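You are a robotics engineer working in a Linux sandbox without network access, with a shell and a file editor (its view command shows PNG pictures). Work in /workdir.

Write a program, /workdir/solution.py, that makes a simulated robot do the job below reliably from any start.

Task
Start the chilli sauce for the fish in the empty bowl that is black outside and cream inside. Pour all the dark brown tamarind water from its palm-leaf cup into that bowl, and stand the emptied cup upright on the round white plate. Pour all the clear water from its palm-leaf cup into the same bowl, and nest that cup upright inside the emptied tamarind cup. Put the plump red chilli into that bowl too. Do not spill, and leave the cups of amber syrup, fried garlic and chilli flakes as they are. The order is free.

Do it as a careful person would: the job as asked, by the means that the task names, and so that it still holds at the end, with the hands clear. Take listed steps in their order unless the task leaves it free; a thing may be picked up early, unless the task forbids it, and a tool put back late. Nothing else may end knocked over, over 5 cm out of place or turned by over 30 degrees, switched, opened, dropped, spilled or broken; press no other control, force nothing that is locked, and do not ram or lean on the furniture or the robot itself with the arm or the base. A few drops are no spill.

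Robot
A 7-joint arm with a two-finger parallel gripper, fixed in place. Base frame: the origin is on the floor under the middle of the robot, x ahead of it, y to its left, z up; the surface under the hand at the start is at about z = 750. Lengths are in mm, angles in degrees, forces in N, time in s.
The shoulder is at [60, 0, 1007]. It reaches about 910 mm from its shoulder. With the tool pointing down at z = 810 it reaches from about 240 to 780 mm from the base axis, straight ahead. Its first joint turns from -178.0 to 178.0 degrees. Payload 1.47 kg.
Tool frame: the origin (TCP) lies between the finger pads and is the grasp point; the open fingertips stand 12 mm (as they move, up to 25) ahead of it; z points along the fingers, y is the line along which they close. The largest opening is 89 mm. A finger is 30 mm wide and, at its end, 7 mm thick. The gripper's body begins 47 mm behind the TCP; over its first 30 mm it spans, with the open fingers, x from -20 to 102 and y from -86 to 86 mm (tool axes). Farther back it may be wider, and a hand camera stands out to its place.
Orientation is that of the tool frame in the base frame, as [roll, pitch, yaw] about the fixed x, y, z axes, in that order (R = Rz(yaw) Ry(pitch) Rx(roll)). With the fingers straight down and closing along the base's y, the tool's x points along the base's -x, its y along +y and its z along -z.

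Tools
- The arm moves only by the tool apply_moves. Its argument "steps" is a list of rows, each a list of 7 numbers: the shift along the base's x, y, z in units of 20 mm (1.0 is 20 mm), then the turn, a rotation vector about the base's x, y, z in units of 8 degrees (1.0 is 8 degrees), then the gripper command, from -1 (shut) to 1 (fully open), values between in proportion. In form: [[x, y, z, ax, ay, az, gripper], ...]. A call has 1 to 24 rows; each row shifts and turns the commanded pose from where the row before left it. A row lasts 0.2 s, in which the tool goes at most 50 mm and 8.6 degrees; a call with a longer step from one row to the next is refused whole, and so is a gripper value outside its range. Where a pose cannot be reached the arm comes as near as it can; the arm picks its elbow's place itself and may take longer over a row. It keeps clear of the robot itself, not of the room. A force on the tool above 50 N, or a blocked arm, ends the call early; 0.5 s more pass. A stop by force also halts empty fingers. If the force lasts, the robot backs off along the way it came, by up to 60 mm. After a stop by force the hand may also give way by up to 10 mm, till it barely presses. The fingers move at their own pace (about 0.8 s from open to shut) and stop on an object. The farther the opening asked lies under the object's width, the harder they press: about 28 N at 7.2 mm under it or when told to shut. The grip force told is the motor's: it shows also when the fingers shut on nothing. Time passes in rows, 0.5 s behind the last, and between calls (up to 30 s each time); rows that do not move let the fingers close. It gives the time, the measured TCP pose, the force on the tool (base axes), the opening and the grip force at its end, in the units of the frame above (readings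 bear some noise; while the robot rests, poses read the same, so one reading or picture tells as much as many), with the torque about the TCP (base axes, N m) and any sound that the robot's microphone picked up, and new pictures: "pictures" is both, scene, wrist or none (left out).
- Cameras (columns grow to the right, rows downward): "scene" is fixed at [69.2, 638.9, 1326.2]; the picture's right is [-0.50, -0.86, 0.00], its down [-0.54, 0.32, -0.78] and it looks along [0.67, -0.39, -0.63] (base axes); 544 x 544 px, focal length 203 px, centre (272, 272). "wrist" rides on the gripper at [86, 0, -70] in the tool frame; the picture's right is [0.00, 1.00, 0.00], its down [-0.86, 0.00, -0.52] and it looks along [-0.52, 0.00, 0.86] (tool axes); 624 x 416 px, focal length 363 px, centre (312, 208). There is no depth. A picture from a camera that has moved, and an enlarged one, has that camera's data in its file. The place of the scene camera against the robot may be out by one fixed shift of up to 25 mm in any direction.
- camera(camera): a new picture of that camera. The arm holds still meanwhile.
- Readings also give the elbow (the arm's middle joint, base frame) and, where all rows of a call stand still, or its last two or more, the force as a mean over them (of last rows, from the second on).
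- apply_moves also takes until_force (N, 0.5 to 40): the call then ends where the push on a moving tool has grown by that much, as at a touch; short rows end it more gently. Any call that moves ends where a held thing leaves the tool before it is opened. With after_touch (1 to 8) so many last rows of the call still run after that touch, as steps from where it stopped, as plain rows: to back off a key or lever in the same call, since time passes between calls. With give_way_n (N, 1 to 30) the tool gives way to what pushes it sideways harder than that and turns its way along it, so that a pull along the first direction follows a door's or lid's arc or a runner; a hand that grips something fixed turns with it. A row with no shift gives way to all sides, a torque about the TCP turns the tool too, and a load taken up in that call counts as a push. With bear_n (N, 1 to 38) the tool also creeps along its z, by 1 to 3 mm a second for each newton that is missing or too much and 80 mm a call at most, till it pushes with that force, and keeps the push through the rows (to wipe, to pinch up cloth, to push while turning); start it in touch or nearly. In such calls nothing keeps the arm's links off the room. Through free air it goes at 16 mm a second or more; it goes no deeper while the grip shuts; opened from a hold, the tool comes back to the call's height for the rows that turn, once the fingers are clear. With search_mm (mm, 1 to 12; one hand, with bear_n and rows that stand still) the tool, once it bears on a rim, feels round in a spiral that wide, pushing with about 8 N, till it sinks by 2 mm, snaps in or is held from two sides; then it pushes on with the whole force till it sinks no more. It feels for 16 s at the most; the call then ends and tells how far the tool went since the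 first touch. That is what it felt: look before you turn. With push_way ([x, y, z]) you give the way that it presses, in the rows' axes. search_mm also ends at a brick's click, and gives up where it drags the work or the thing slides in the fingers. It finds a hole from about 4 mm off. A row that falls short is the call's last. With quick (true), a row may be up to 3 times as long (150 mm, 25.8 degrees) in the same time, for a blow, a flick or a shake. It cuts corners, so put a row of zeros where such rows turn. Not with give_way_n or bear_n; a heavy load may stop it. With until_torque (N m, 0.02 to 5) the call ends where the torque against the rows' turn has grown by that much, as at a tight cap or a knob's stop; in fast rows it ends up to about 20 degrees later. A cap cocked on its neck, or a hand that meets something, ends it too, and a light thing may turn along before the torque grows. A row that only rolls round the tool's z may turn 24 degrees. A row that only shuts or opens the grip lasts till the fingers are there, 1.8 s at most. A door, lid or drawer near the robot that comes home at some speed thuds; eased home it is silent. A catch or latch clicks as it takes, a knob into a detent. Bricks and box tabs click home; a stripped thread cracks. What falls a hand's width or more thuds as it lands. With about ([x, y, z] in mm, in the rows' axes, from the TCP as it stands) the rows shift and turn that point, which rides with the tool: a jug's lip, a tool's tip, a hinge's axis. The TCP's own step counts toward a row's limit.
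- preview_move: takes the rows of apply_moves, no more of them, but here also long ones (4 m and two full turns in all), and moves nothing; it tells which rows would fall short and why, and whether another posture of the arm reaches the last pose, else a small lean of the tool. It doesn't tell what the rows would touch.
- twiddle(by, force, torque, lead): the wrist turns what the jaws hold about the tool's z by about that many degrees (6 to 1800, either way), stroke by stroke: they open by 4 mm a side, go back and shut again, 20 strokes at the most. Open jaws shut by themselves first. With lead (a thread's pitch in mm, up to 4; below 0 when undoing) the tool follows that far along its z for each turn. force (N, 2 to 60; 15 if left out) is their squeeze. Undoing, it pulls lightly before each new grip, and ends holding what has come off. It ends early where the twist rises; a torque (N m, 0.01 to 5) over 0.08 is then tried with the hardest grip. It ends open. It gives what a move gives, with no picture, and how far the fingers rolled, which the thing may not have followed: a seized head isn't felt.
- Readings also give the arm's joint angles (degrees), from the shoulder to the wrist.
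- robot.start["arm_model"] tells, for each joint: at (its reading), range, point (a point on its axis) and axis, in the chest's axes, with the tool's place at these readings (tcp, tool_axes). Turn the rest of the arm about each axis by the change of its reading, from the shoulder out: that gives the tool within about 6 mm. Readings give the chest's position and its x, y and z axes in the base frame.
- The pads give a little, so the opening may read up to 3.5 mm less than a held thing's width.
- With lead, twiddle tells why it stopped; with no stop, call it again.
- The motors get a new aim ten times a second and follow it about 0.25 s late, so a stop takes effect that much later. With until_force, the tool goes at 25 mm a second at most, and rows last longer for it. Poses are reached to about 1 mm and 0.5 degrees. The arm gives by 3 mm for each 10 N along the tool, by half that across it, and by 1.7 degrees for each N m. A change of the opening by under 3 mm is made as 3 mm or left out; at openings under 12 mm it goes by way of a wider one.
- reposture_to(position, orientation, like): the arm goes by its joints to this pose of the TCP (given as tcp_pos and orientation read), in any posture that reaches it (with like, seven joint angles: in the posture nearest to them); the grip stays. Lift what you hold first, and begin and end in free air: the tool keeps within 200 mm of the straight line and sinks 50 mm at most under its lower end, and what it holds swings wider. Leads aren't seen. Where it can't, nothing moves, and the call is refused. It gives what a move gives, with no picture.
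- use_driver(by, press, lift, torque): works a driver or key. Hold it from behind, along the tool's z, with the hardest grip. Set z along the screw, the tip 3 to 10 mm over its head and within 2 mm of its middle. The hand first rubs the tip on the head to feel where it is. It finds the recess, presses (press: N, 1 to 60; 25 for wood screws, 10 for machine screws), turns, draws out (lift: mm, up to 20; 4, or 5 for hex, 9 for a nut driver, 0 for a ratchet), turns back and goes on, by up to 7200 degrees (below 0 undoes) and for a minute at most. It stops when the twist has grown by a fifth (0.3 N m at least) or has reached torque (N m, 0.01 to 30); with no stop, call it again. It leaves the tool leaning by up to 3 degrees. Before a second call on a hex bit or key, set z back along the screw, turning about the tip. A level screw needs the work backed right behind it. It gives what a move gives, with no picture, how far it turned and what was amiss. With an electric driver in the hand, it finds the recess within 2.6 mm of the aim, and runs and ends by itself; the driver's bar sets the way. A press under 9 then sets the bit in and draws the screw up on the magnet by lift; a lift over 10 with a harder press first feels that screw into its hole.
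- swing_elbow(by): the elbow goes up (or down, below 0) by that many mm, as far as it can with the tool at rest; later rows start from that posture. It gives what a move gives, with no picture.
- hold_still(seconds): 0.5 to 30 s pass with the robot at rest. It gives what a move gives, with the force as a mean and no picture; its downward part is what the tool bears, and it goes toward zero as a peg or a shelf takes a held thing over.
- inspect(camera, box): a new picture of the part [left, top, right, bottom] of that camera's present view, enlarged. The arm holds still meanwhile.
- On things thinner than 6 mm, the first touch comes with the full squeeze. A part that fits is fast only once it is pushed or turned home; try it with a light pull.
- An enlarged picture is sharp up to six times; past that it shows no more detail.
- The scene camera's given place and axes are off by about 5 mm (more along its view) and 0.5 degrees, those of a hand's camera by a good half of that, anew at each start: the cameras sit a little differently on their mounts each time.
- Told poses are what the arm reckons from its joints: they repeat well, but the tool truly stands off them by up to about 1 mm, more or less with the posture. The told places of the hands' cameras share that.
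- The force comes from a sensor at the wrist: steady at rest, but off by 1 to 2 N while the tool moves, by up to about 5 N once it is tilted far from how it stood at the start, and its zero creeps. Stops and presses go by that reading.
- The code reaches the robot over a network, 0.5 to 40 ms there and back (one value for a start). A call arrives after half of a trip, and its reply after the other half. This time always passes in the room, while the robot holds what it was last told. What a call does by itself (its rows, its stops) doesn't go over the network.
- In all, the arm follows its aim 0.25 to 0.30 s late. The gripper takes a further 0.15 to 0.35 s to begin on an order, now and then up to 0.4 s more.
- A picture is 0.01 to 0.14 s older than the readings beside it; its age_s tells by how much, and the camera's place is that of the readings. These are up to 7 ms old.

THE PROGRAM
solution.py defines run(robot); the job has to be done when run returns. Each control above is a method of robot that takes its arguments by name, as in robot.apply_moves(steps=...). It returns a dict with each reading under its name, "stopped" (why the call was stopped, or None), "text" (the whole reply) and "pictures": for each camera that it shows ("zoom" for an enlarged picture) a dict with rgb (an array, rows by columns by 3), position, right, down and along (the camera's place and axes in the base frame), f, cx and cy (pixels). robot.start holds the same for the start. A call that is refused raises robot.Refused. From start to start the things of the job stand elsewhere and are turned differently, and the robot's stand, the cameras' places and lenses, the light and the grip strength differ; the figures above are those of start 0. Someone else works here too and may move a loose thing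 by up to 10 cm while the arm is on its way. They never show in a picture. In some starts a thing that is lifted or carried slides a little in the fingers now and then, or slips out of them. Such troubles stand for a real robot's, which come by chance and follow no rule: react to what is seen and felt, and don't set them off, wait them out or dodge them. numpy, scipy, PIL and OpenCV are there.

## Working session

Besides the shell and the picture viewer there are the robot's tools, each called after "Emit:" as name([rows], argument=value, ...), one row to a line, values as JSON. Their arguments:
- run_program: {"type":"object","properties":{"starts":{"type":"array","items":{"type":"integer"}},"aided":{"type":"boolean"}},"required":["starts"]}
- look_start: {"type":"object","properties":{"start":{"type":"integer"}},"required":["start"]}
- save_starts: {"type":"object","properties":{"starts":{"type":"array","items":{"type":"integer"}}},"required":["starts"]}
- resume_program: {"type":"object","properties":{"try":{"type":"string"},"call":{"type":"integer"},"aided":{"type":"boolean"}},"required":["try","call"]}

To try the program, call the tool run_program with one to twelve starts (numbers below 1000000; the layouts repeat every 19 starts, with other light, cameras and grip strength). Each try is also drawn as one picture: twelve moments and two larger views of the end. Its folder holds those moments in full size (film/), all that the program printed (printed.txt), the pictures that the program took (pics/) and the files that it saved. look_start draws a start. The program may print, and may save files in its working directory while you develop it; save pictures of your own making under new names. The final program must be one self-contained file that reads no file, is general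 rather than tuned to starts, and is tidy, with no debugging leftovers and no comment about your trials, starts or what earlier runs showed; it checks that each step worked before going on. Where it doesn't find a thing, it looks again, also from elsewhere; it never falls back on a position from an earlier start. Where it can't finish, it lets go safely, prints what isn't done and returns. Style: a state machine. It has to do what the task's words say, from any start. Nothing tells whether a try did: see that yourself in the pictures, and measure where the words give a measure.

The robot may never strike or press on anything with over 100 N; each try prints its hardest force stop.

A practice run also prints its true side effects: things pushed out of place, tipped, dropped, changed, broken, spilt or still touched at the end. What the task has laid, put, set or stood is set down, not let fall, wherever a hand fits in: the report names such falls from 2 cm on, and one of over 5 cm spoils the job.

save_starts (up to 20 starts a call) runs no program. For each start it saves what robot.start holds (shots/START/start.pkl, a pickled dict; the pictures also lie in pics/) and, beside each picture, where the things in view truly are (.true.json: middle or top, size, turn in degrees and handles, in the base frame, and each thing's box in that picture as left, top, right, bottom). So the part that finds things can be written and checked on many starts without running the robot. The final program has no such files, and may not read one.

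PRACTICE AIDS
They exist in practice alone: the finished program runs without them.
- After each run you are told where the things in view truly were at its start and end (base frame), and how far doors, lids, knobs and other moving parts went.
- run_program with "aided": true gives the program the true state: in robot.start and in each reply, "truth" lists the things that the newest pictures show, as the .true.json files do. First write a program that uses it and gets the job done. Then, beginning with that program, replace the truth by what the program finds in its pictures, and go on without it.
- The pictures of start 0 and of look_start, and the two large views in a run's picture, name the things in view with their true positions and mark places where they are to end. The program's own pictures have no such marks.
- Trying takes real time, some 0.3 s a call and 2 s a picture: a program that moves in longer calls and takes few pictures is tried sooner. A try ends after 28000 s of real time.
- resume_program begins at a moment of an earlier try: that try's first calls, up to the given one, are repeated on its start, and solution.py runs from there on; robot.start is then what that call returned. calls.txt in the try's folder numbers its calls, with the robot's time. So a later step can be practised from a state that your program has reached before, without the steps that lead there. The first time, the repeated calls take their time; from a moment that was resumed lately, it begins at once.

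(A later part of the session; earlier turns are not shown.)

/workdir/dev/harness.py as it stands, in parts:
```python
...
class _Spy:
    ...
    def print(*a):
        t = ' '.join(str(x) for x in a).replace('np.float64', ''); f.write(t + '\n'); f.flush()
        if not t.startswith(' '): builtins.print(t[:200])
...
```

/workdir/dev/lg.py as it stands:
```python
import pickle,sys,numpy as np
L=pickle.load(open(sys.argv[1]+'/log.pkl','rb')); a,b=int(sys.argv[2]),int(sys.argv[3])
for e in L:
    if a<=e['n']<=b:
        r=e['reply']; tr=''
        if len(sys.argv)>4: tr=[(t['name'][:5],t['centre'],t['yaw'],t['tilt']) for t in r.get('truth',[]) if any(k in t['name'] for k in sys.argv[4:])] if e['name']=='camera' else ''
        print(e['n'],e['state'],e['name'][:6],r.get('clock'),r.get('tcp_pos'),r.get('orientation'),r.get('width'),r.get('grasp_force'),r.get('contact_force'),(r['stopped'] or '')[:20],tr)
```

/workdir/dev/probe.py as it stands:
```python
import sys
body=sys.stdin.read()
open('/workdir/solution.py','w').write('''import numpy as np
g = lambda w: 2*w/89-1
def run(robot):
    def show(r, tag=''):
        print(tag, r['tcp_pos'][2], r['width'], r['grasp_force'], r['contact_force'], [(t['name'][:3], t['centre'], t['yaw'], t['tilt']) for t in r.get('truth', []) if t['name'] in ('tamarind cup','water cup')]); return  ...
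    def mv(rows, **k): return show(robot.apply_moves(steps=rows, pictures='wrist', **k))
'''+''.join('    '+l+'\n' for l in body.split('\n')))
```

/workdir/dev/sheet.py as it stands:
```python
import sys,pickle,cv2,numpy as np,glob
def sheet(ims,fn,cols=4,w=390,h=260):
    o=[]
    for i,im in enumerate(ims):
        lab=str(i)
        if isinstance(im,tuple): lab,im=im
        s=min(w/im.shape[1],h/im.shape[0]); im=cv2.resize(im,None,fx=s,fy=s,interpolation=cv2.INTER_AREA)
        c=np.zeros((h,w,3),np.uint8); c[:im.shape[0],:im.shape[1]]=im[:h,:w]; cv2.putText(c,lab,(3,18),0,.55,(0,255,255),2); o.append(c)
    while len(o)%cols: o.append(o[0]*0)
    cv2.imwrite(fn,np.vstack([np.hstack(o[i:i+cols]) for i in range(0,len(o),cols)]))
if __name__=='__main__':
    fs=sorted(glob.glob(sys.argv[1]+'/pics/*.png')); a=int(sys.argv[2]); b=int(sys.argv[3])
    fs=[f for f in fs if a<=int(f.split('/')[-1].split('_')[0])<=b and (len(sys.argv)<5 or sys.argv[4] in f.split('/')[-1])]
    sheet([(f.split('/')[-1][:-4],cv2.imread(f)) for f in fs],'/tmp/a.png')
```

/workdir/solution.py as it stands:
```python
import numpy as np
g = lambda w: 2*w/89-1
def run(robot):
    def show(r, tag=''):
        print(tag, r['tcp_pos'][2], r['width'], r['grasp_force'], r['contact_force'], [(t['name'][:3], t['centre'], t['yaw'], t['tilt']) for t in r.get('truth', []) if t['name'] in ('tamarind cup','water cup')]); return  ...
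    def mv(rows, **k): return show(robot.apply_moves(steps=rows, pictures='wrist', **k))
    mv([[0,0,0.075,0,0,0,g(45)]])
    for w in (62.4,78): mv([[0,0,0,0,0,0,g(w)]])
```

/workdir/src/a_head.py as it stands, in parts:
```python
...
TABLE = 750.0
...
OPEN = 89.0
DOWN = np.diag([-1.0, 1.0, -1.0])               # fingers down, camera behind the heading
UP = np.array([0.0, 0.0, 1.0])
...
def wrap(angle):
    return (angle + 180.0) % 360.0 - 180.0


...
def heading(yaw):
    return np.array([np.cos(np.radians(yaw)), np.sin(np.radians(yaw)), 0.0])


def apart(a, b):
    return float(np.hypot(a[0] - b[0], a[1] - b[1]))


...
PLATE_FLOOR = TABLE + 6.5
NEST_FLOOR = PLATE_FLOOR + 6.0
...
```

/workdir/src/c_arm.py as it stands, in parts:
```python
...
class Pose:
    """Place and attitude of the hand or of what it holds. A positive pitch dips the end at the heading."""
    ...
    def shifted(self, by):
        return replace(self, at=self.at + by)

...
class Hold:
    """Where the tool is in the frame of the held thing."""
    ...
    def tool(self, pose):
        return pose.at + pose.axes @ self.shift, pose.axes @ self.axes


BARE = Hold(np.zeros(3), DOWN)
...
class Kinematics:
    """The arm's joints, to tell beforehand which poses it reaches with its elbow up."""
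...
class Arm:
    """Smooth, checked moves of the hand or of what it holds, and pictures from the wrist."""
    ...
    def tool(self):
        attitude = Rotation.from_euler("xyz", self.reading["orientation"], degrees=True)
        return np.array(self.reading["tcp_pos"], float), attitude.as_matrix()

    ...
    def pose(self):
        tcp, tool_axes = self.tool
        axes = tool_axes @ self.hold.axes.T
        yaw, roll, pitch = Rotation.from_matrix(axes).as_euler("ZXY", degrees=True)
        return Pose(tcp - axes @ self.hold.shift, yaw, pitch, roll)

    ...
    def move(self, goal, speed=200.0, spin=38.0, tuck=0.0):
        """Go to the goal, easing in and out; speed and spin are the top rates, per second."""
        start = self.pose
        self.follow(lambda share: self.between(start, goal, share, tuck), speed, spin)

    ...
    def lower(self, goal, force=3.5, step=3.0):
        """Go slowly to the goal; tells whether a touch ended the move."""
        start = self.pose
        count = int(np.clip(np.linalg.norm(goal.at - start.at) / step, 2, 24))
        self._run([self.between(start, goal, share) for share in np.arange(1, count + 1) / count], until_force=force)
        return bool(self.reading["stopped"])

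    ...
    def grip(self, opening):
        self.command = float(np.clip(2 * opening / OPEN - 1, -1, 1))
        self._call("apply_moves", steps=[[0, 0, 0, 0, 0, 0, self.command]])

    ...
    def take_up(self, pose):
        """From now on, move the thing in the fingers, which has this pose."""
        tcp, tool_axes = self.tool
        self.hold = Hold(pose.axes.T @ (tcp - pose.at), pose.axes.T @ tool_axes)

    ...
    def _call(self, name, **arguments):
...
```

Emit:
resume_program(try="012_start9", call=126, aided=true)

```text
start 9: the program ran to its end; ended at 196 s after 3 calls; force stops 0; side effects: none; picture: runs/015_start9/film.png
truly, at the start (base frame, mm): tamarind cup middle [655.0, 228.0, 772.0], turned -20.0 degrees; cereal bowl middle [473.0, -12.0, 784.0], turned -148.0 degrees; side plate middle [382.0, 294.0, 760.0], turned -132.0 degrees; water cup middle [630.0, 112.0, 774.0], turned -104.0 degrees; plump red chilli middle [420.0, -189.0, 759.0], turned -58.0 degrees
truly, at the end (base frame, mm): tamarind cup middle [382.0, 295.0, 778.0], turned 129.0 degrees; cereal bowl middle [473.0, -12.0, 784.0], turned -148.0 degrees; side plate middle [382.0, 294.0, 760.0], turned -132.0 degrees; water cup middle [382.0, 294.0, 786.0], turned 128.0 degrees; garlic cup middle [676.0, 370.0, 770.0], turned 28.0 degrees; fish sauce bottle middle [687.0, 521.0, 895.0], turned -90.0 degrees; small banana leaf middle [822.0, 255.0, 771.0], its own corners [[765.0, 347.0, 775.0], [764.0, 170.0, 774.0], [878.0, 165.0, 770.0], [888.0, 341.0, 770.0]], 100% lying open; cap middle [687.0, 521.0, 1034.0], turned -90.0 degrees
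 807.7 58.9 28.0 [-0.3, 0.5, 0.0] [('tam', [382.0, 294.0, 778.0], 128.0, 0), ('wat', [384.0, 294.0, 787.0], 132.0, 4)]
 808.5 62.4 0.1 [0.1, 0.3, 0.0] [('tam', [382.0, 295.0, 778.0], 129.0, 0), ('wat', [382.0, 294.0, 786.0], 128.0, 5)]
 808.5 77.5 0.0 [-0.1, 0.2, 0.1] [('tam', [382.0, 295.0, 778.0], 129.0, 0), ('wat', [382.0, 294.0, 786.0], 128.0, 5)]
```

```bash
cd /workdir; cat > dev/nestexp.py <<'E'
def run(robot):
    import random
    rng=np.random.default_rng(SEED)
    class R2:
        Refused=robot.Refused; start=robot.start
        def __getattr__(s,n): return getattr(robot,n)
    Kinematics.__init__=lambda s,st: setattr(s,'shoulder',np.array([60.,0,1007]))
    r0=robot.hold_still(seconds=0.5); R2.start=r0
    arm=Arm(R2())
    def truth():
        arm._call('camera',camera='wrist')
        d={t['name']:t for t in arm.reading['truth']}
        return d.get('tamarind cup'),d.get('water cup')
    f=open('trials.txt','w'); res=[]
    arm.grip(80); arm.move(arm.pose.shifted(UP*25))
    for k in range(N):
        T,W=truth()
        if T is None or W is None or W['tilt']>15 or T['tilt']>8: break
        P=strategy(k,rng)
        foot=np.array([*W['centre'][:2],W['centre'][2]-24.0]); foot[2]=NEST_FLOOR if foot[2]>783-24 else (PLATE_FLOOR if foot[2]>753 else TABLE)
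        yaw=W['yaw']+(0 if abs(wrap(W['yaw']-arm.pose.yaw))<90 else 180); flip=yaw-W['yaw']
        roll=P['roll']
        try:
            g=Pose(foot+UP*(P['h']+(abs(roll)*0.25)),yaw,0,roll)
            arm.move(g.shifted(UP*20)); arm.move(g,speed=50)
            arm.grip(65); arm.grip(45)
            if arm.reading['grasp_force']<5: res.append('m'); arm.grip(80); arm.move(arm.pose.shifted(UP*25)); continue
            arm.take_up(Pose(foot,yaw))
            arm.move(Pose(foot+UP*42,yaw,0,-roll),speed=60)
            tcp,ax=arm.tool; arm.hold=Hold(np.array([0,0,P['h']]),DOWN)
            T,W=truth()
            y=T['yaw']+flip+rng.normal(0,1.5)
            e=heading(y)*rng.normal(0,1.5)+heading(y+90)*rng.normal(0,1.2)
            off=np.array(W['centre'])-tcp
            at=np.array([*T['centre'][:2],NEST_FLOOR])+e
            arm.move(Pose(at+UP*30,y),speed=80)
            touched=arm.lower(Pose(at+UP*P['stop'],y),force=P['force'],step=P['step'])
            z0=arm.tool[0][2]
            if touched or P.get('always'): arm.move(arm.pose.shifted(UP*P['back']),speed=30)
            z1=arm.tool[0][2]; T1,W1=truth()
            arm.hold=BARE
            for o in P['open']: arm.grip(min(arm.opening+o,OPEN))
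            arm.move(arm.pose.shifted(UP*25),speed=100); arm.grip(80)
            T,W=truth()
            print(k,P['name'],'roll %.0f'%roll,touched,round(z0,1),round(z1,1),W1['centre'][2],W1['tilt'],'->',W['centre'][2],W['tilt'],T['tilt'],'shift',round(apart(T['centre'],T1['centre'])),file=f,flush=True)
            res.append(P['name']+str(W['tilt']))
        except Setback as s:
            res.append('!'+str(s)[:20]); arm.hold=BARE; arm.grip(80); arm.move(arm.pose.shifted(UP*25))
    print(len(res),*res)
E
mkexp(){ cat src/a_head.py src/b_see.py src/c_arm.py dev/nestexp.py > solution.py; cat >> solution.py; }
declare -f mkexp > dev/fn.sh
mkexp <<'E'
SEED=1; N=60
def strategy(k,rng): return dict(name='b',h=46.5,roll=rng.uniform(-7,7),stop=-5,force=2.5,step=3,back=1.5,open=(3.5,16))
E
```

```text
(no output)
```

Emit:
resume_program(try="012_start15", call=128, aided=true)

```text
start 15: the program ran to its end; ended at 207 s after 11 calls; force stops 0; side effects: tamarind cup tipped; water cup tipped; picture: runs/016_start15/film.png
truly, at the start (base frame, mm): tamarind cup middle [633.0, 312.0, 772.0], turned -104.0 degrees; cereal bowl middle [479.0, 3.0, 784.0], turned 106.0 degrees; side plate middle [311.0, 399.0, 760.0], turned 117.0 degrees; water cup middle [496.0, 272.0, 774.0], turned -84.0 degrees; plump red chilli middle [314.0, -289.0, 759.0], turned -107.0 degrees
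truly, at the end (base frame, mm): tamarind cup middle [300.0, 379.0, 783.0], turned -22.0 degrees; side plate middle [311.0, 399.0, 760.0], turned 117.0 degrees; water cup middle [289.0, 363.0, 784.0], turned -30.0 degrees; garlic cup middle [625.0, 420.0, 770.0], turned 28.0 degrees; fish sauce bottle middle [637.0, 571.0, 895.0], turned -90.0 degrees; cap middle [637.0, 571.0, 1034.0], turned -90.0 degrees
1 m
```

```bash
cd /workdir; python3 dev/lg.py runs/012_start15 124 130 | cut -c1-120; cat runs/016_*/trials.txt | tail -25
```

```text
124 nest apply_ 192.8 [313.7, 398.6, 808.1] [-179.7, -0.2, 147.7] 59.0 28.0 [0.0, 0.2, 0.2] stopped in row 16: t 
125 nest camera None None None None None None  
126 nest apply_ 194.0 [313.7, 398.2, 808.1] [-179.8, -0.4, 147.9] 62.6 0.0 [0.2, 0.4, 0.1]  
127 nest apply_ 195.2 [313.7, 398.2, 808.1] [-179.8, -0.4, 147.9] 78.8 0.1 [0.2, 0.5, 0.1]  
128 nest camera None None None None None None  
129 nest apply_ 196.9 [314.0, 398.4, 868.6] [-179.8, -0.4, 147.9] 78.8 0.1 [0.0, 0.2, 0.3]  
130 nest apply_ 198.3 [314.0, 398.4, 868.6] [-179.8, -0.4, 147.9] 88.9 0.0 [0.1, 0.2, 0.2]  
```

```bash
cd /workdir; cat runs/016_start15/calls.txt | tail -12; ls runs/016_start15/pics; python3 dev/sheet.py runs/016_start15 0 999 wrist
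```

```text
128 195.2 s camera
129 196.2 s hold_still
130 196.9 s apply_moves
131 198.3 s apply_moves
132 198.3 s camera
133 199.7 s apply_moves
134 201.2 s apply_moves
135 202.6 s apply_moves
136 203.8 s apply_moves
137 205.1 s apply_moves
138 206.5 s apply_moves
139 206.5 s camera
155_wrist.json
155_wrist.png
159_wrist.json
159_wrist.png
167_wrist.json
167_wrist.png
```

View /tmp/a.png

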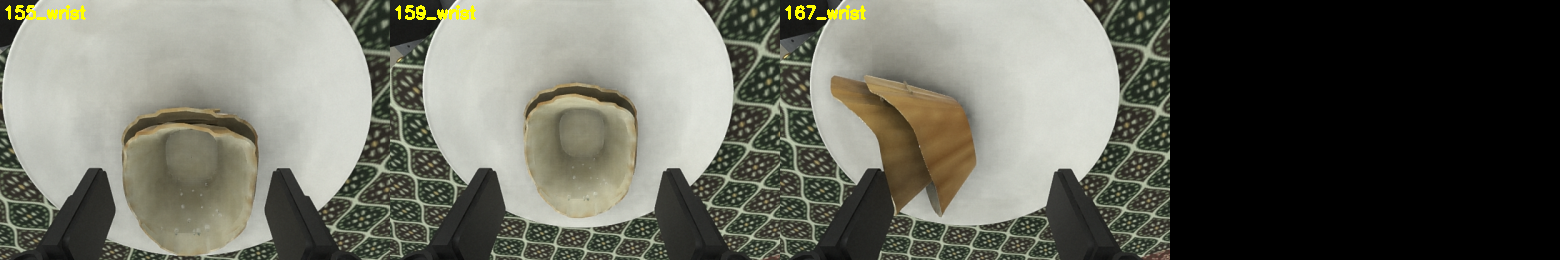

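```bash
cd /workdir; python3 dev/probe.py <<'E'
for w in (65,61.5,58,55,45): mv([[0,0,0,0,0,0,g(w)]])
mv([[0,0,0.15,0,0,0,g(45)]]*3)
E
```

```text
(no output)
```

Emit:
resume_program(try="016_start15", call=134, aided=true)

```text
start 15: the program ran to its end; ended at 209 s after 6 calls; force stops 0; side effects: none; picture: runs/017_start15/film.png
truly, at the start (base frame, mm): tamarind cup middle [633.0, 312.0, 772.0], turned -104.0 degrees; cereal bowl middle [479.0, 3.0, 784.0], turned 106.0 degrees; side plate middle [311.0, 399.0, 760.0], turned 117.0 degrees; water cup middle [496.0, 272.0, 774.0], turned -84.0 degrees; plump red chilli middle [314.0, -289.0, 759.0], turned -107.0 degrees
truly, at the end (base frame, mm): tamarind cup middle [314.0, 397.0, 778.0], turned -30.0 degrees; cereal bowl middle [479.0, 3.0, 784.0], turned 106.0 degrees; side plate middle [311.0, 399.0, 760.0], turned 117.0 degrees; water cup middle [315.0, 396.0, 793.0], turned -31.0 degrees; garlic cup middle [625.0, 420.0, 770.0], turned 28.0 degrees; fish sauce bottle middle [637.0, 571.0, 895.0], turned -90.0 degrees; cap middle [637.0, 571.0, 1034.0], turned -90.0 degrees
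 809.7 64.8 0.1 [0.1, 0.1, 0.5] [('tam', [315.0, 399.0, 778.0], -31.0, 0), ('wat', [315.0, 399.0, 786.0], -31.0, 3)]
 809.7 61.6 0.1 [0.2, 0.1, 0.5] [('tam', [315.0, 399.0, 778.0], -31.0, 0), ('wat', [315.0, 399.0, 786.0], -31.0, 3)]
 810.8 52.6 0.3 [0.3, -0.2, 2.8] [('tam', [315.0, 399.0, 779.0], -30.0, 3), ('wat', [314.0, 398.0, 787.0], -31.0, 10)]
 811.1 55.1 0.0 [0.2, 0.3, 0.3] [('tam', [316.0, 398.0, 778.0], -29.0, 0), ('wat', [316.0, 398.0, 793.0], -30.0, 29)]
 811.0 45.4 0.1 [0.2, 0.2, 0.2] [('tam', [314.0, 397.0, 778.0], -30.0, 0), ('wat', [315.0, 396.0, 793.0], -31.0, 27)]
 820.2 45.4 0.1 [0.0, 0.1, 0.2] [('tam', [314.0, 397.0, 778.0], -30.0, 0), ('wat', [315.0, 396.0, 793.0], -31.0, 26)]
```

```bash
cd /workdir; python3 dev/lg.py runs/012_start15 112 118 'water cup'| cut -c1-150 | sed 's/None //g'; python3 dev/probe.py <<'E'
for z in (0,2,2,2):
    robot.apply_moves(steps=[[0,0,z/20,0,0,0,g(70)]])
    robot.apply_moves(steps=[[0,0,0,0,0,0,g(62)]])
    mv([[0,0,0,0,0,0,g(54)]])
    robot.apply_moves(steps=[[0,0,0,0,0,0,g(70)]])
robot.apply_moves(steps=[[0,0,0.5,0,0,0,g(70)]])
for w in (59,55):
    robot.apply_moves(steps=[[0,0,0,0,0,0,g(w)]])
    mv([[0,0,-0.05,0,0,0,g(w)]]*22,until_force=1.5)
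    robot.apply_moves(steps=[[0,0,0.5,0,0,0,g(w)]])
E
```

```text
112 pick apply_ 175.4 [380.6, 225.1, 831.8] [179.8, 0.2, 36.4] 88.9 0.0 [0.1, 0.2, 0.6]  
113 pick camera  [('water', [380.0, 226.0, 774.0], -143.0, 0)]
114 pick apply_ 177.6 [380.3, 225.2, 795.4] [-180.0, -0.3, 35.9] 88.9 0.1 [0.1, 0.2, 0.2]  
115 pick apply_ 179.0 [380.6, 225.7, 795.2] [-179.8, -0.2, 35.9] 64.8 0.2 [0.4, 0.3, 0.1]  
116 pick apply_ 180.4 [380.6, 225.7, 795.4] [-179.8, -0.3, 35.9] 59.0 28.0 [0.2, 0.3, 0.7]  
117 pick camera  [('water', [380.0, 226.0, 774.0], -143.0, 0)]
118 pick apply_ 182.9 [380.9, 225.1, 887.5] [-179.8, -0.2, 35.9] 59.0 27.9 [0.3, 0.3, 0.1]  
```

```bash
cd /workdir && cat mk.sh && cat src/a_head.py && cat solution.py | tail -60
```

```text
cd /workdir
cat src/a_head.py src/b_see.py src/c_arm.py src/d_job.py > solution.py
[ "$1" = final ] || cat dev/harness.py >> solution.py
python3 -m py_compile solution.py
"""Start the chilli sauce: chilli, tamarind water and clear water go into the bowl, the cups onto the plate.

Lengths are in mm, angles in degrees, places in the base frame. The job is the state machine `Job`.
"""
from collections import Counter
from dataclasses import dataclass, replace

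import cv2
import numpy as np
from scipy import ndimage
from scipy.optimize import least_squares
from scipy.spatial.transform import Rotation

TABLE = 750.0
WORK_AREA = (150.0, 790.0, -480.0, 780.0)       # x from, x to, y from, y to

CAMERA = np.array([86.0, 0.0, -70.0])           # the wrist camera in the tool frame
CAMERA_LEAN = 31.0
OPEN = 89.0
DOWN = np.diag([-1.0, 1.0, -1.0])               # fingers down, camera behind the heading
UP = np.array([0.0, 0.0, 1.0])


# ---------------------------------------------------------------- geometry

def wrap(angle):
    return (angle + 180.0) % 360.0 - 180.0


def turn(yaw, pitch=0.0, roll=0.0):
    return Rotation.from_euler("ZXY", [yaw, roll, pitch], degrees=True).as_matrix()


def heading(yaw):
    return np.array([np.cos(np.radians(yaw)), np.sin(np.radians(yaw)), 0.0])


def apart(a, b):
    return float(np.hypot(a[0] - b[0], a[1] - b[1]))


def tip_length(opening):
    """How far the fingertips stand ahead of the TCP."""
    return float(np.interp(opening, [15, 45, 59, 75, OPEN], [25.1, 23.4, 21.0, 17.0, 12.3]))


# ---------------------------------------------------------------- the things

@dataclass(frozen=True, eq=False)
class Shape:
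    """A vessel, known by its rim: points round it, counter-clockwise, from the middle of its foot."""
    rim: np.ndarray
    round: bool

    @property
    def length(self):
        return float(np.ptp(self.rim[:, 0]))

    @property
    def width(self):
        return float(np.ptp(self.rim[:, 1]))

    @property
    def height(self):
        return float(self.rim[:, 2].mean())


def round_shape(radius, height):
    return Shape(np.array([heading(a) * radius + UP * height for a in range(0, 360, 4)]), True)


def boat_shape(*scale):
    """A palm-leaf cup: a boat with its low end toward +x and its high end toward -x."""
    side = np.array([(51, 0, 33.8), (49.2, 8.1, 33.8), (44.9, 16, 33.3), (39, 24, 31.8), (29.2, 31.1, 30.7),
                     (15.2, 35, 30.7), (0, 35.6, 30.6), (-15, 34.5, 30.3), (-29, 31, 32), (-39.5, 24.3, 36.6),
                     (-45.5, 16.1, 41.5), (-48.9, 8, 43.7), (-50.2, 0, 44.1)])
    loop = np.vstack([side, side[-2::-1] * (1, -1, 1)])
    steps = np.arange(0, len(loop) - 1, 1 / 3)
    return Shape(np.stack([np.interp(steps, range(len(loop)), c) for c in loop.T], 1) * scale, False)


SHAPES = {
    "bowl": round_shape(74.3, 67.0),
    "plate": round_shape(100.2, 19.0),
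    "tamarind": boat_shape(1.0, 1.0, 1.0),
    "water": boat_shape(0.923, 0.922, 1.09),
    "syrup": boat_shape(1.173, 1.187, 0.93),
    "garlic": boat_shape(0.923, 0.922, 0.93),
}

GRIP_WIDTH = {"tamarind": 64.0, "water": 59.0, "chilli": 19.0}
GRIP_HEIGHT = {"tamarind": 29.0, "water": 30.0, "chilli": 27.5}     # of the TCP over the thing's foot
NEST_GRIP_HEIGHT = 46.0                         # keeps the fingertips above the lower cup's rim
PLATE_FLOOR = TABLE + 6.5
NEST_FLOOR = PLATE_FLOOR + 6.0
OBSTACLES = {                                   # radius and top of a cylinder round the thing
    "bowl": (76.0, 819.0), "plate": (100.0, 771.0), "bottle": (50.0, 1050.0),
    "tamarind": (46.0, 795.0), "water": (43.0, 799.0), "syrup": (54.0, 792.0), "garlic": (43.0, 792.0),
}


@dataclass
class Thing:
    """Something seen: where its foot is, which way it points and how well the picture bears that out."""
    kind: str
    at: np.ndarray
    yaw: float = 0.0
    support: float = 1.0
    seen: float = 1.0

    def points(self, local):
        return local @ turn(self.yaw).T + self.at


import numpy as np
g = lambda w: 2*w/89-1
def run(robot):
    def show(r, tag=''):
        print(tag, r['tcp_pos'][2], r['width'], r['grasp_force'], r['contact_force'], [(t['name'][:3], t['centre'], t['yaw'], t['tilt']) for t in r.get('truth', []) if t['name'] in ('tamarind cup','water cup')]); return r
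    def mv(rows, **k): return show(robot.apply_moves(steps=rows, pictures='wrist', **k))
    for z in (0,2,2,2):
        robot.apply_moves(steps=[[0,0,z/20,0,0,0,g(70)]])
        robot.apply_moves(steps=[[0,0,0,0,0,0,g(62)]])
        mv([[0,0,0,0,0,0,g(54)]])
        robot.apply_moves(steps=[[0,0,0,0,0,0,g(70)]])
    robot.apply_moves(steps=[[0,0,0.5,0,0,0,g(70)]])
    for w in (59,55):
        robot.apply_moves(steps=[[0,0,0,0,0,0,g(w)]])
        mv([[0,0,-0.05,0,0,0,g(w)]]*22,until_force=1.5)
        robot.apply_moves(steps=[[0,0,0.5,0,0,0,g(w)]])
    
```

```bash
cd /workdir && cat src/c_arm.py
```

```text
# ---------------------------------------------------------------- moving

class Setback(Exception):
    """A step did not work out; the state machine decides how to go on."""


class Dropped(Setback):
    """The held thing has left the fingers."""


@dataclass(frozen=True, eq=False)
class Pose:
    """Place and attitude of the hand or of what it holds. A positive pitch dips the end at the heading."""
    at: np.ndarray
    yaw: float
    pitch: float = 0.0
    roll: float = 0.0

    @property
    def axes(self):
        return turn(self.yaw, self.pitch, self.roll)

    def points(self, local):
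        return local @ self.axes.T + self.at

    def shifted(self, by):
        return replace(self, at=self.at + by)

    def at_height(self, z):
        return replace(self, at=np.array([self.at[0], self.at[1], z]))


@dataclass(frozen=True, eq=False)
class Hold:
    """Where the tool is in the frame of the held thing."""
    shift: np.ndarray
    axes: np.ndarray

    def tool(self, pose):
        return pose.at + pose.axes @ self.shift, pose.axes @ self.axes


BARE = Hold(np.zeros(3), DOWN)


def finger_points(opening, side):
    """Corners of one finger and its linkage in the tool frame."""
    tip = tip_length(opening)
    return np.array([(x, side * (opening / 2 + y), z) for x in (-16, 16)
                     for y, z in ((-1, tip), (8, tip), (-1, -47), (25, tip - 38), (42, -47))])


def hand_points(opening):
    """Points on the outside of the fingers, the gripper's body, the camera and the wrist."""
    body = [(x, y, z) for x, y in ((-22, 0), (-22, 45), (-22, -45), (60, 0), (104, 18), (104, -18)) for z in (-47, -95)]
    wrist = [(48 * c, 48 * s, z) for c, s, _ in map(heading, range(0, 360, 60)) for z in (-130, -200, -280)]
    return np.vstack([finger_points(opening, 1), finger_points(opening, -1), body, wrist])


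class Kinematics:
    """The arm's joints, to tell beforehand which poses it reaches with its elbow up."""
    EASY = np.array([(-120, 120), (-48, 100), (-1, 1), (38, 174), (-120, 120), (-20, 150), (-169, 169)])

    def __init__(self, start):
        model = start["arm_model"]
        chest, origin = np.array(start["chest axes"]), np.array(start["chest position"])
        self.angles = np.array(model["at"])
        self.points = np.array(model["point"]) @ chest + origin
        self.axes = np.array(model["axis"]) @ chest
        self.axes /= np.linalg.norm(self.axes, axis=1, keepdims=True)
        self.tcp = np.array(model["tcp"]) @ chest + origin
        self.tool_axes = (np.array(model["tool_axes"]) @ chest).T
        self.shoulder = self.points[0]

    def bearing(self, place):
        return float(np.degrees(np.arctan2(place[1] - self.shoulder[1], place[0] - self.shoulder[0])))

    def forward(self, angles):
        spin, shift, points, axes = np.eye(3), np.zeros(3), [], []
        turns = Rotation.from_rotvec(self.axes * (angles - self.angles)[:, None], degrees=True).as_matrix()
        for point, axis, joint in zip(self.points, self.axes, turns):
            points.append(spin @ point + shift)
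            axes.append(spin @ axis)
            shift = shift + spin @ (point - joint @ point)
            spin = spin @ joint
        return spin @ self.tcp + shift, spin @ self.tool_axes, np.array(points), np.array(axes)

    def posture(self, tcp, tool_axes):
        """Joint angles for this tool pose, or None if it is not within easy reach."""
        bearing = self.bearing(tcp)
        facing = np.degrees(np.arctan2(-tool_axes[0, 1], tool_axes[1, 1]))
        angles = np.array([bearing, 10, 0, 100, 0, 70, wrap(bearing + 180 - facing)], float)
        for _ in range(30):
            place, attitude, points, axes = self.forward(angles)
            miss = np.r_[(tcp - place) / 300, Rotation.from_matrix(tool_axes @ attitude.T).as_rotvec()]
            if np.abs(miss).max() < 5e-4:
                easy = np.all((angles >= self.EASY[:, 0]) & (angles <= self.EASY[:, 1]))
                return angles if easy else None
            jacobian = np.vstack([np.cross(axes, place - points).T / 300, axes.T])
            jacobian[:, 2] = 0
            change = jacobian.T @ np.linalg.solve(jacobian @ jacobian.T + 1e-4 * np.eye(6), miss)
            angles += np.degrees(change * min(1.0, 0.4 / np.abs(change).max()))
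        return None


class Arm:
    """Smooth, checked moves of the hand or of what it holds, and pictures from the wrist."""

    def __init__(self, robot):
        self.robot = robot
        self.reading = robot.start
        self.joints = Kinematics(robot.start)
        self.command = float(np.clip(2 * self.opening / OPEN - 1, -1, 1))
        self.hold = BARE
        self.mount_error = np.zeros(6)

    @property
    def opening(self):
        return self.reading["width"]

    @property
    def holding(self):
        return self.hold is not BARE

    @property
    def tool(self):
        attitude = Rotation.from_euler("xyz", self.reading["orientation"], degrees=True)
        return np.array(self.reading["tcp_pos"], float), attitude.as_matrix()

    @property
    def pose(self):
        tcp, tool_axes = self.tool
        axes = tool_axes @ self.hold.axes.T
        yaw, roll, pitch = Rotation.from_matrix(axes).as_euler("ZXY", degrees=True)
        return Pose(tcp - axes @ self.hold.shift, yaw, pitch, roll)

    def outward(self, place, twist=0.0):
        """The yaw that has the camera facing away from the robot, plus a twist of the last joint."""
        return self.joints.bearing(place) + 180.0 + twist

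    def twist(self, pose):
        return wrap(pose.yaw - self.outward(pose.at))

    def reaches(self, pose):
        return self.joints.posture(*self.hold.tool(pose)) is not None

    def hand(self, pose, opening=None):
        tcp, tool_axes = self.hold.tool(pose)
        return hand_points(opening or self.opening) @ tool_axes.T + tcp

    def between(self, start, goal, share, tuck=0.0):
        """A pose on the way: straight, but round the robot's column and never through the last joint's end."""
        at = start.at + (goal.at - start.at) * share
        radius = apart(at, self.joints.shoulder)
        least = min(apart(start.at, self.joints.shoulder), apart(goal.at, self.joints.shoulder), 300.0)
        wanted = max(radius - tuck * np.sin(np.pi * share), least)
        at = at + heading(self.joints.bearing(at)) * (wanted - radius)
        twist, pitch, roll = (a + (b - a) * share for a, b in (
            (self.twist(start), self.twist(goal)), (start.pitch, goal.pitch), (start.roll, goal.roll)))
        return Pose(at, self.outward(at, twist), pitch, roll)

    def move(self, goal, speed=200.0, spin=38.0, tuck=0.0):
        """Go to the goal, easing in and out; speed and spin are the top rates, per second."""
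        start = self.pose
        self.follow(lambda share: self.between(start, goal, share, tuck), speed, spin)

    def follow(self, path, speed, spin):
        tools = [self.hold.tool(path(share)) for share in np.linspace(0, 1, 21)]
        steps = np.array([self._step(a, b) for a, b in zip(tools, tools[1:])])
        seconds = 20 * max(np.linalg.norm(steps[:, :3], axis=1).max() / speed,
                           np.linalg.norm(steps[:, 3:], axis=1).max() / spin)
        parts = int(np.ceil(seconds / 4.0 + 1e-6))
        rates = np.ones(int(np.ceil(seconds / parts / 0.2)) + 3)
        ramp = np.minimum(np.arange(len(rates)), np.arange(len(rates))[::-1])
        rates = np.minimum((ramp + 1) / 4.0, rates)
        for part in range(parts):
            self._run([path((part + share) / parts) for share in np.cumsum(rates) / rates.sum()])
            if self.reading["stopped"]:
                raise Setback(f"the move was stopped ({self.reading['stopped']})")
        if np.linalg.norm(self.tool[0] - tools[-1][0]) > 8:
            raise Setback("the arm fell short of its goal")

    def lower(self, goal, force=3.5, step=3.0):
        """Go slowly to the goal; tells whether a touch ended the move."""
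        start = self.pose
        count = int(np.clip(np.linalg.norm(goal.at - start.at) / step, 2, 24))
        self._run([self.between(start, goal, share) for share in np.arange(1, count + 1) / count], until_force=force)
        return bool(self.reading["stopped"])

    def reposture(self, pose):
        """Go by the joints to the elbow-up posture for this pose."""
        tcp, tool_axes = self.hold.tool(pose)
        angles = self.joints.posture(tcp, tool_axes)
        if angles is None:
            raise Setback("the pose is out of reach")
        orientation = Rotation.from_matrix(tool_axes).as_euler("xyz", degrees=True)
        self._call("reposture_to", position=tcp.tolist(), orientation=orientation.tolist(), like=angles.tolist())

    def grip(self, opening):
        self.command = float(np.clip(2 * opening / OPEN - 1, -1, 1))
        self._call("apply_moves", steps=[[0, 0, 0, 0, 0, 0, self.command]])

    def close_on(self, width, gently):
        """Close on a thing of about this width, if gently then step by step; tells whether it is held."""
        for opening in np.arange(width + 7, width - 12, -3.0) if gently else (width + 6, width - 14):
            self.grip(opening)
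            if self.reading["grasp_force"] >= 5.0:
                return abs(self.opening - width) < 6
        return False

    def take_up(self, pose):
        """From now on, move the thing in the fingers, which has this pose."""
        tcp, tool_axes = self.tool
        self.hold = Hold(pose.axes.T @ (tcp - pose.at), pose.axes.T @ tool_axes)

    def let_go(self, opening):
        """Ease the grip first, so that the thing settles between the fingers, then open."""
        self.hold = BARE
        self.grip(self.opening + 3.5)
        self.grip(opening)

    def wait(self, seconds):
        self._call("hold_still", seconds=seconds)

    def look(self):
        self._call("camera", camera="wrist")
        return self.view()

    def view(self):
        view = View(self.reading["pictures"]["wrist"], self.mount_error)
        tcp, tool_axes = self.tool
        for side in (1, -1):
            view.hide(finger_points(self.opening, side) @ tool_axes.T + tcp)
        return view

    @staticmethod
    def _step(a, b):
        return np.r_[b[0] - a[0], Rotation.from_matrix(b[1] @ a[1].T).as_rotvec(degrees=True)]

    def _run(self, poses, **options):
        tools = [self.tool] + [self.hold.tool(pose) for pose in poses]
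        rows = [(self._step(a, b) / (20, 20, 20, 8, 8, 8)).tolist() + [self.command] for a, b in zip(tools, tools[1:])]
        self._call("apply_moves", steps=rows, **options)

    def _call(self, name, **arguments):
        try:
            reply = getattr(self.robot, name)(**arguments)
        except self.robot.Refused as refusal:
            raise Setback(f"{name} was refused ({refusal})") from None
        self.reading = {**self.reading, **reply}
        if self.holding and self.reading["grasp_force"] < 2.0:
            self._regain_grip()

    def _regain_grip(self):
        """Tighten a grip that has gone slack; if the fingers meet nothing, the thing is gone."""
        hold, stopped, self.hold = self.hold, self.reading["stopped"], BARE
        for _ in range(2):
            self.grip(max(self.opening - 3.5, 4.0))
            if self.reading["grasp_force"] >= 2.0:
                self.hold, self.reading["stopped"] = hold, stopped
                return
        raise Dropped("the thing slipped out of the fingers")
```

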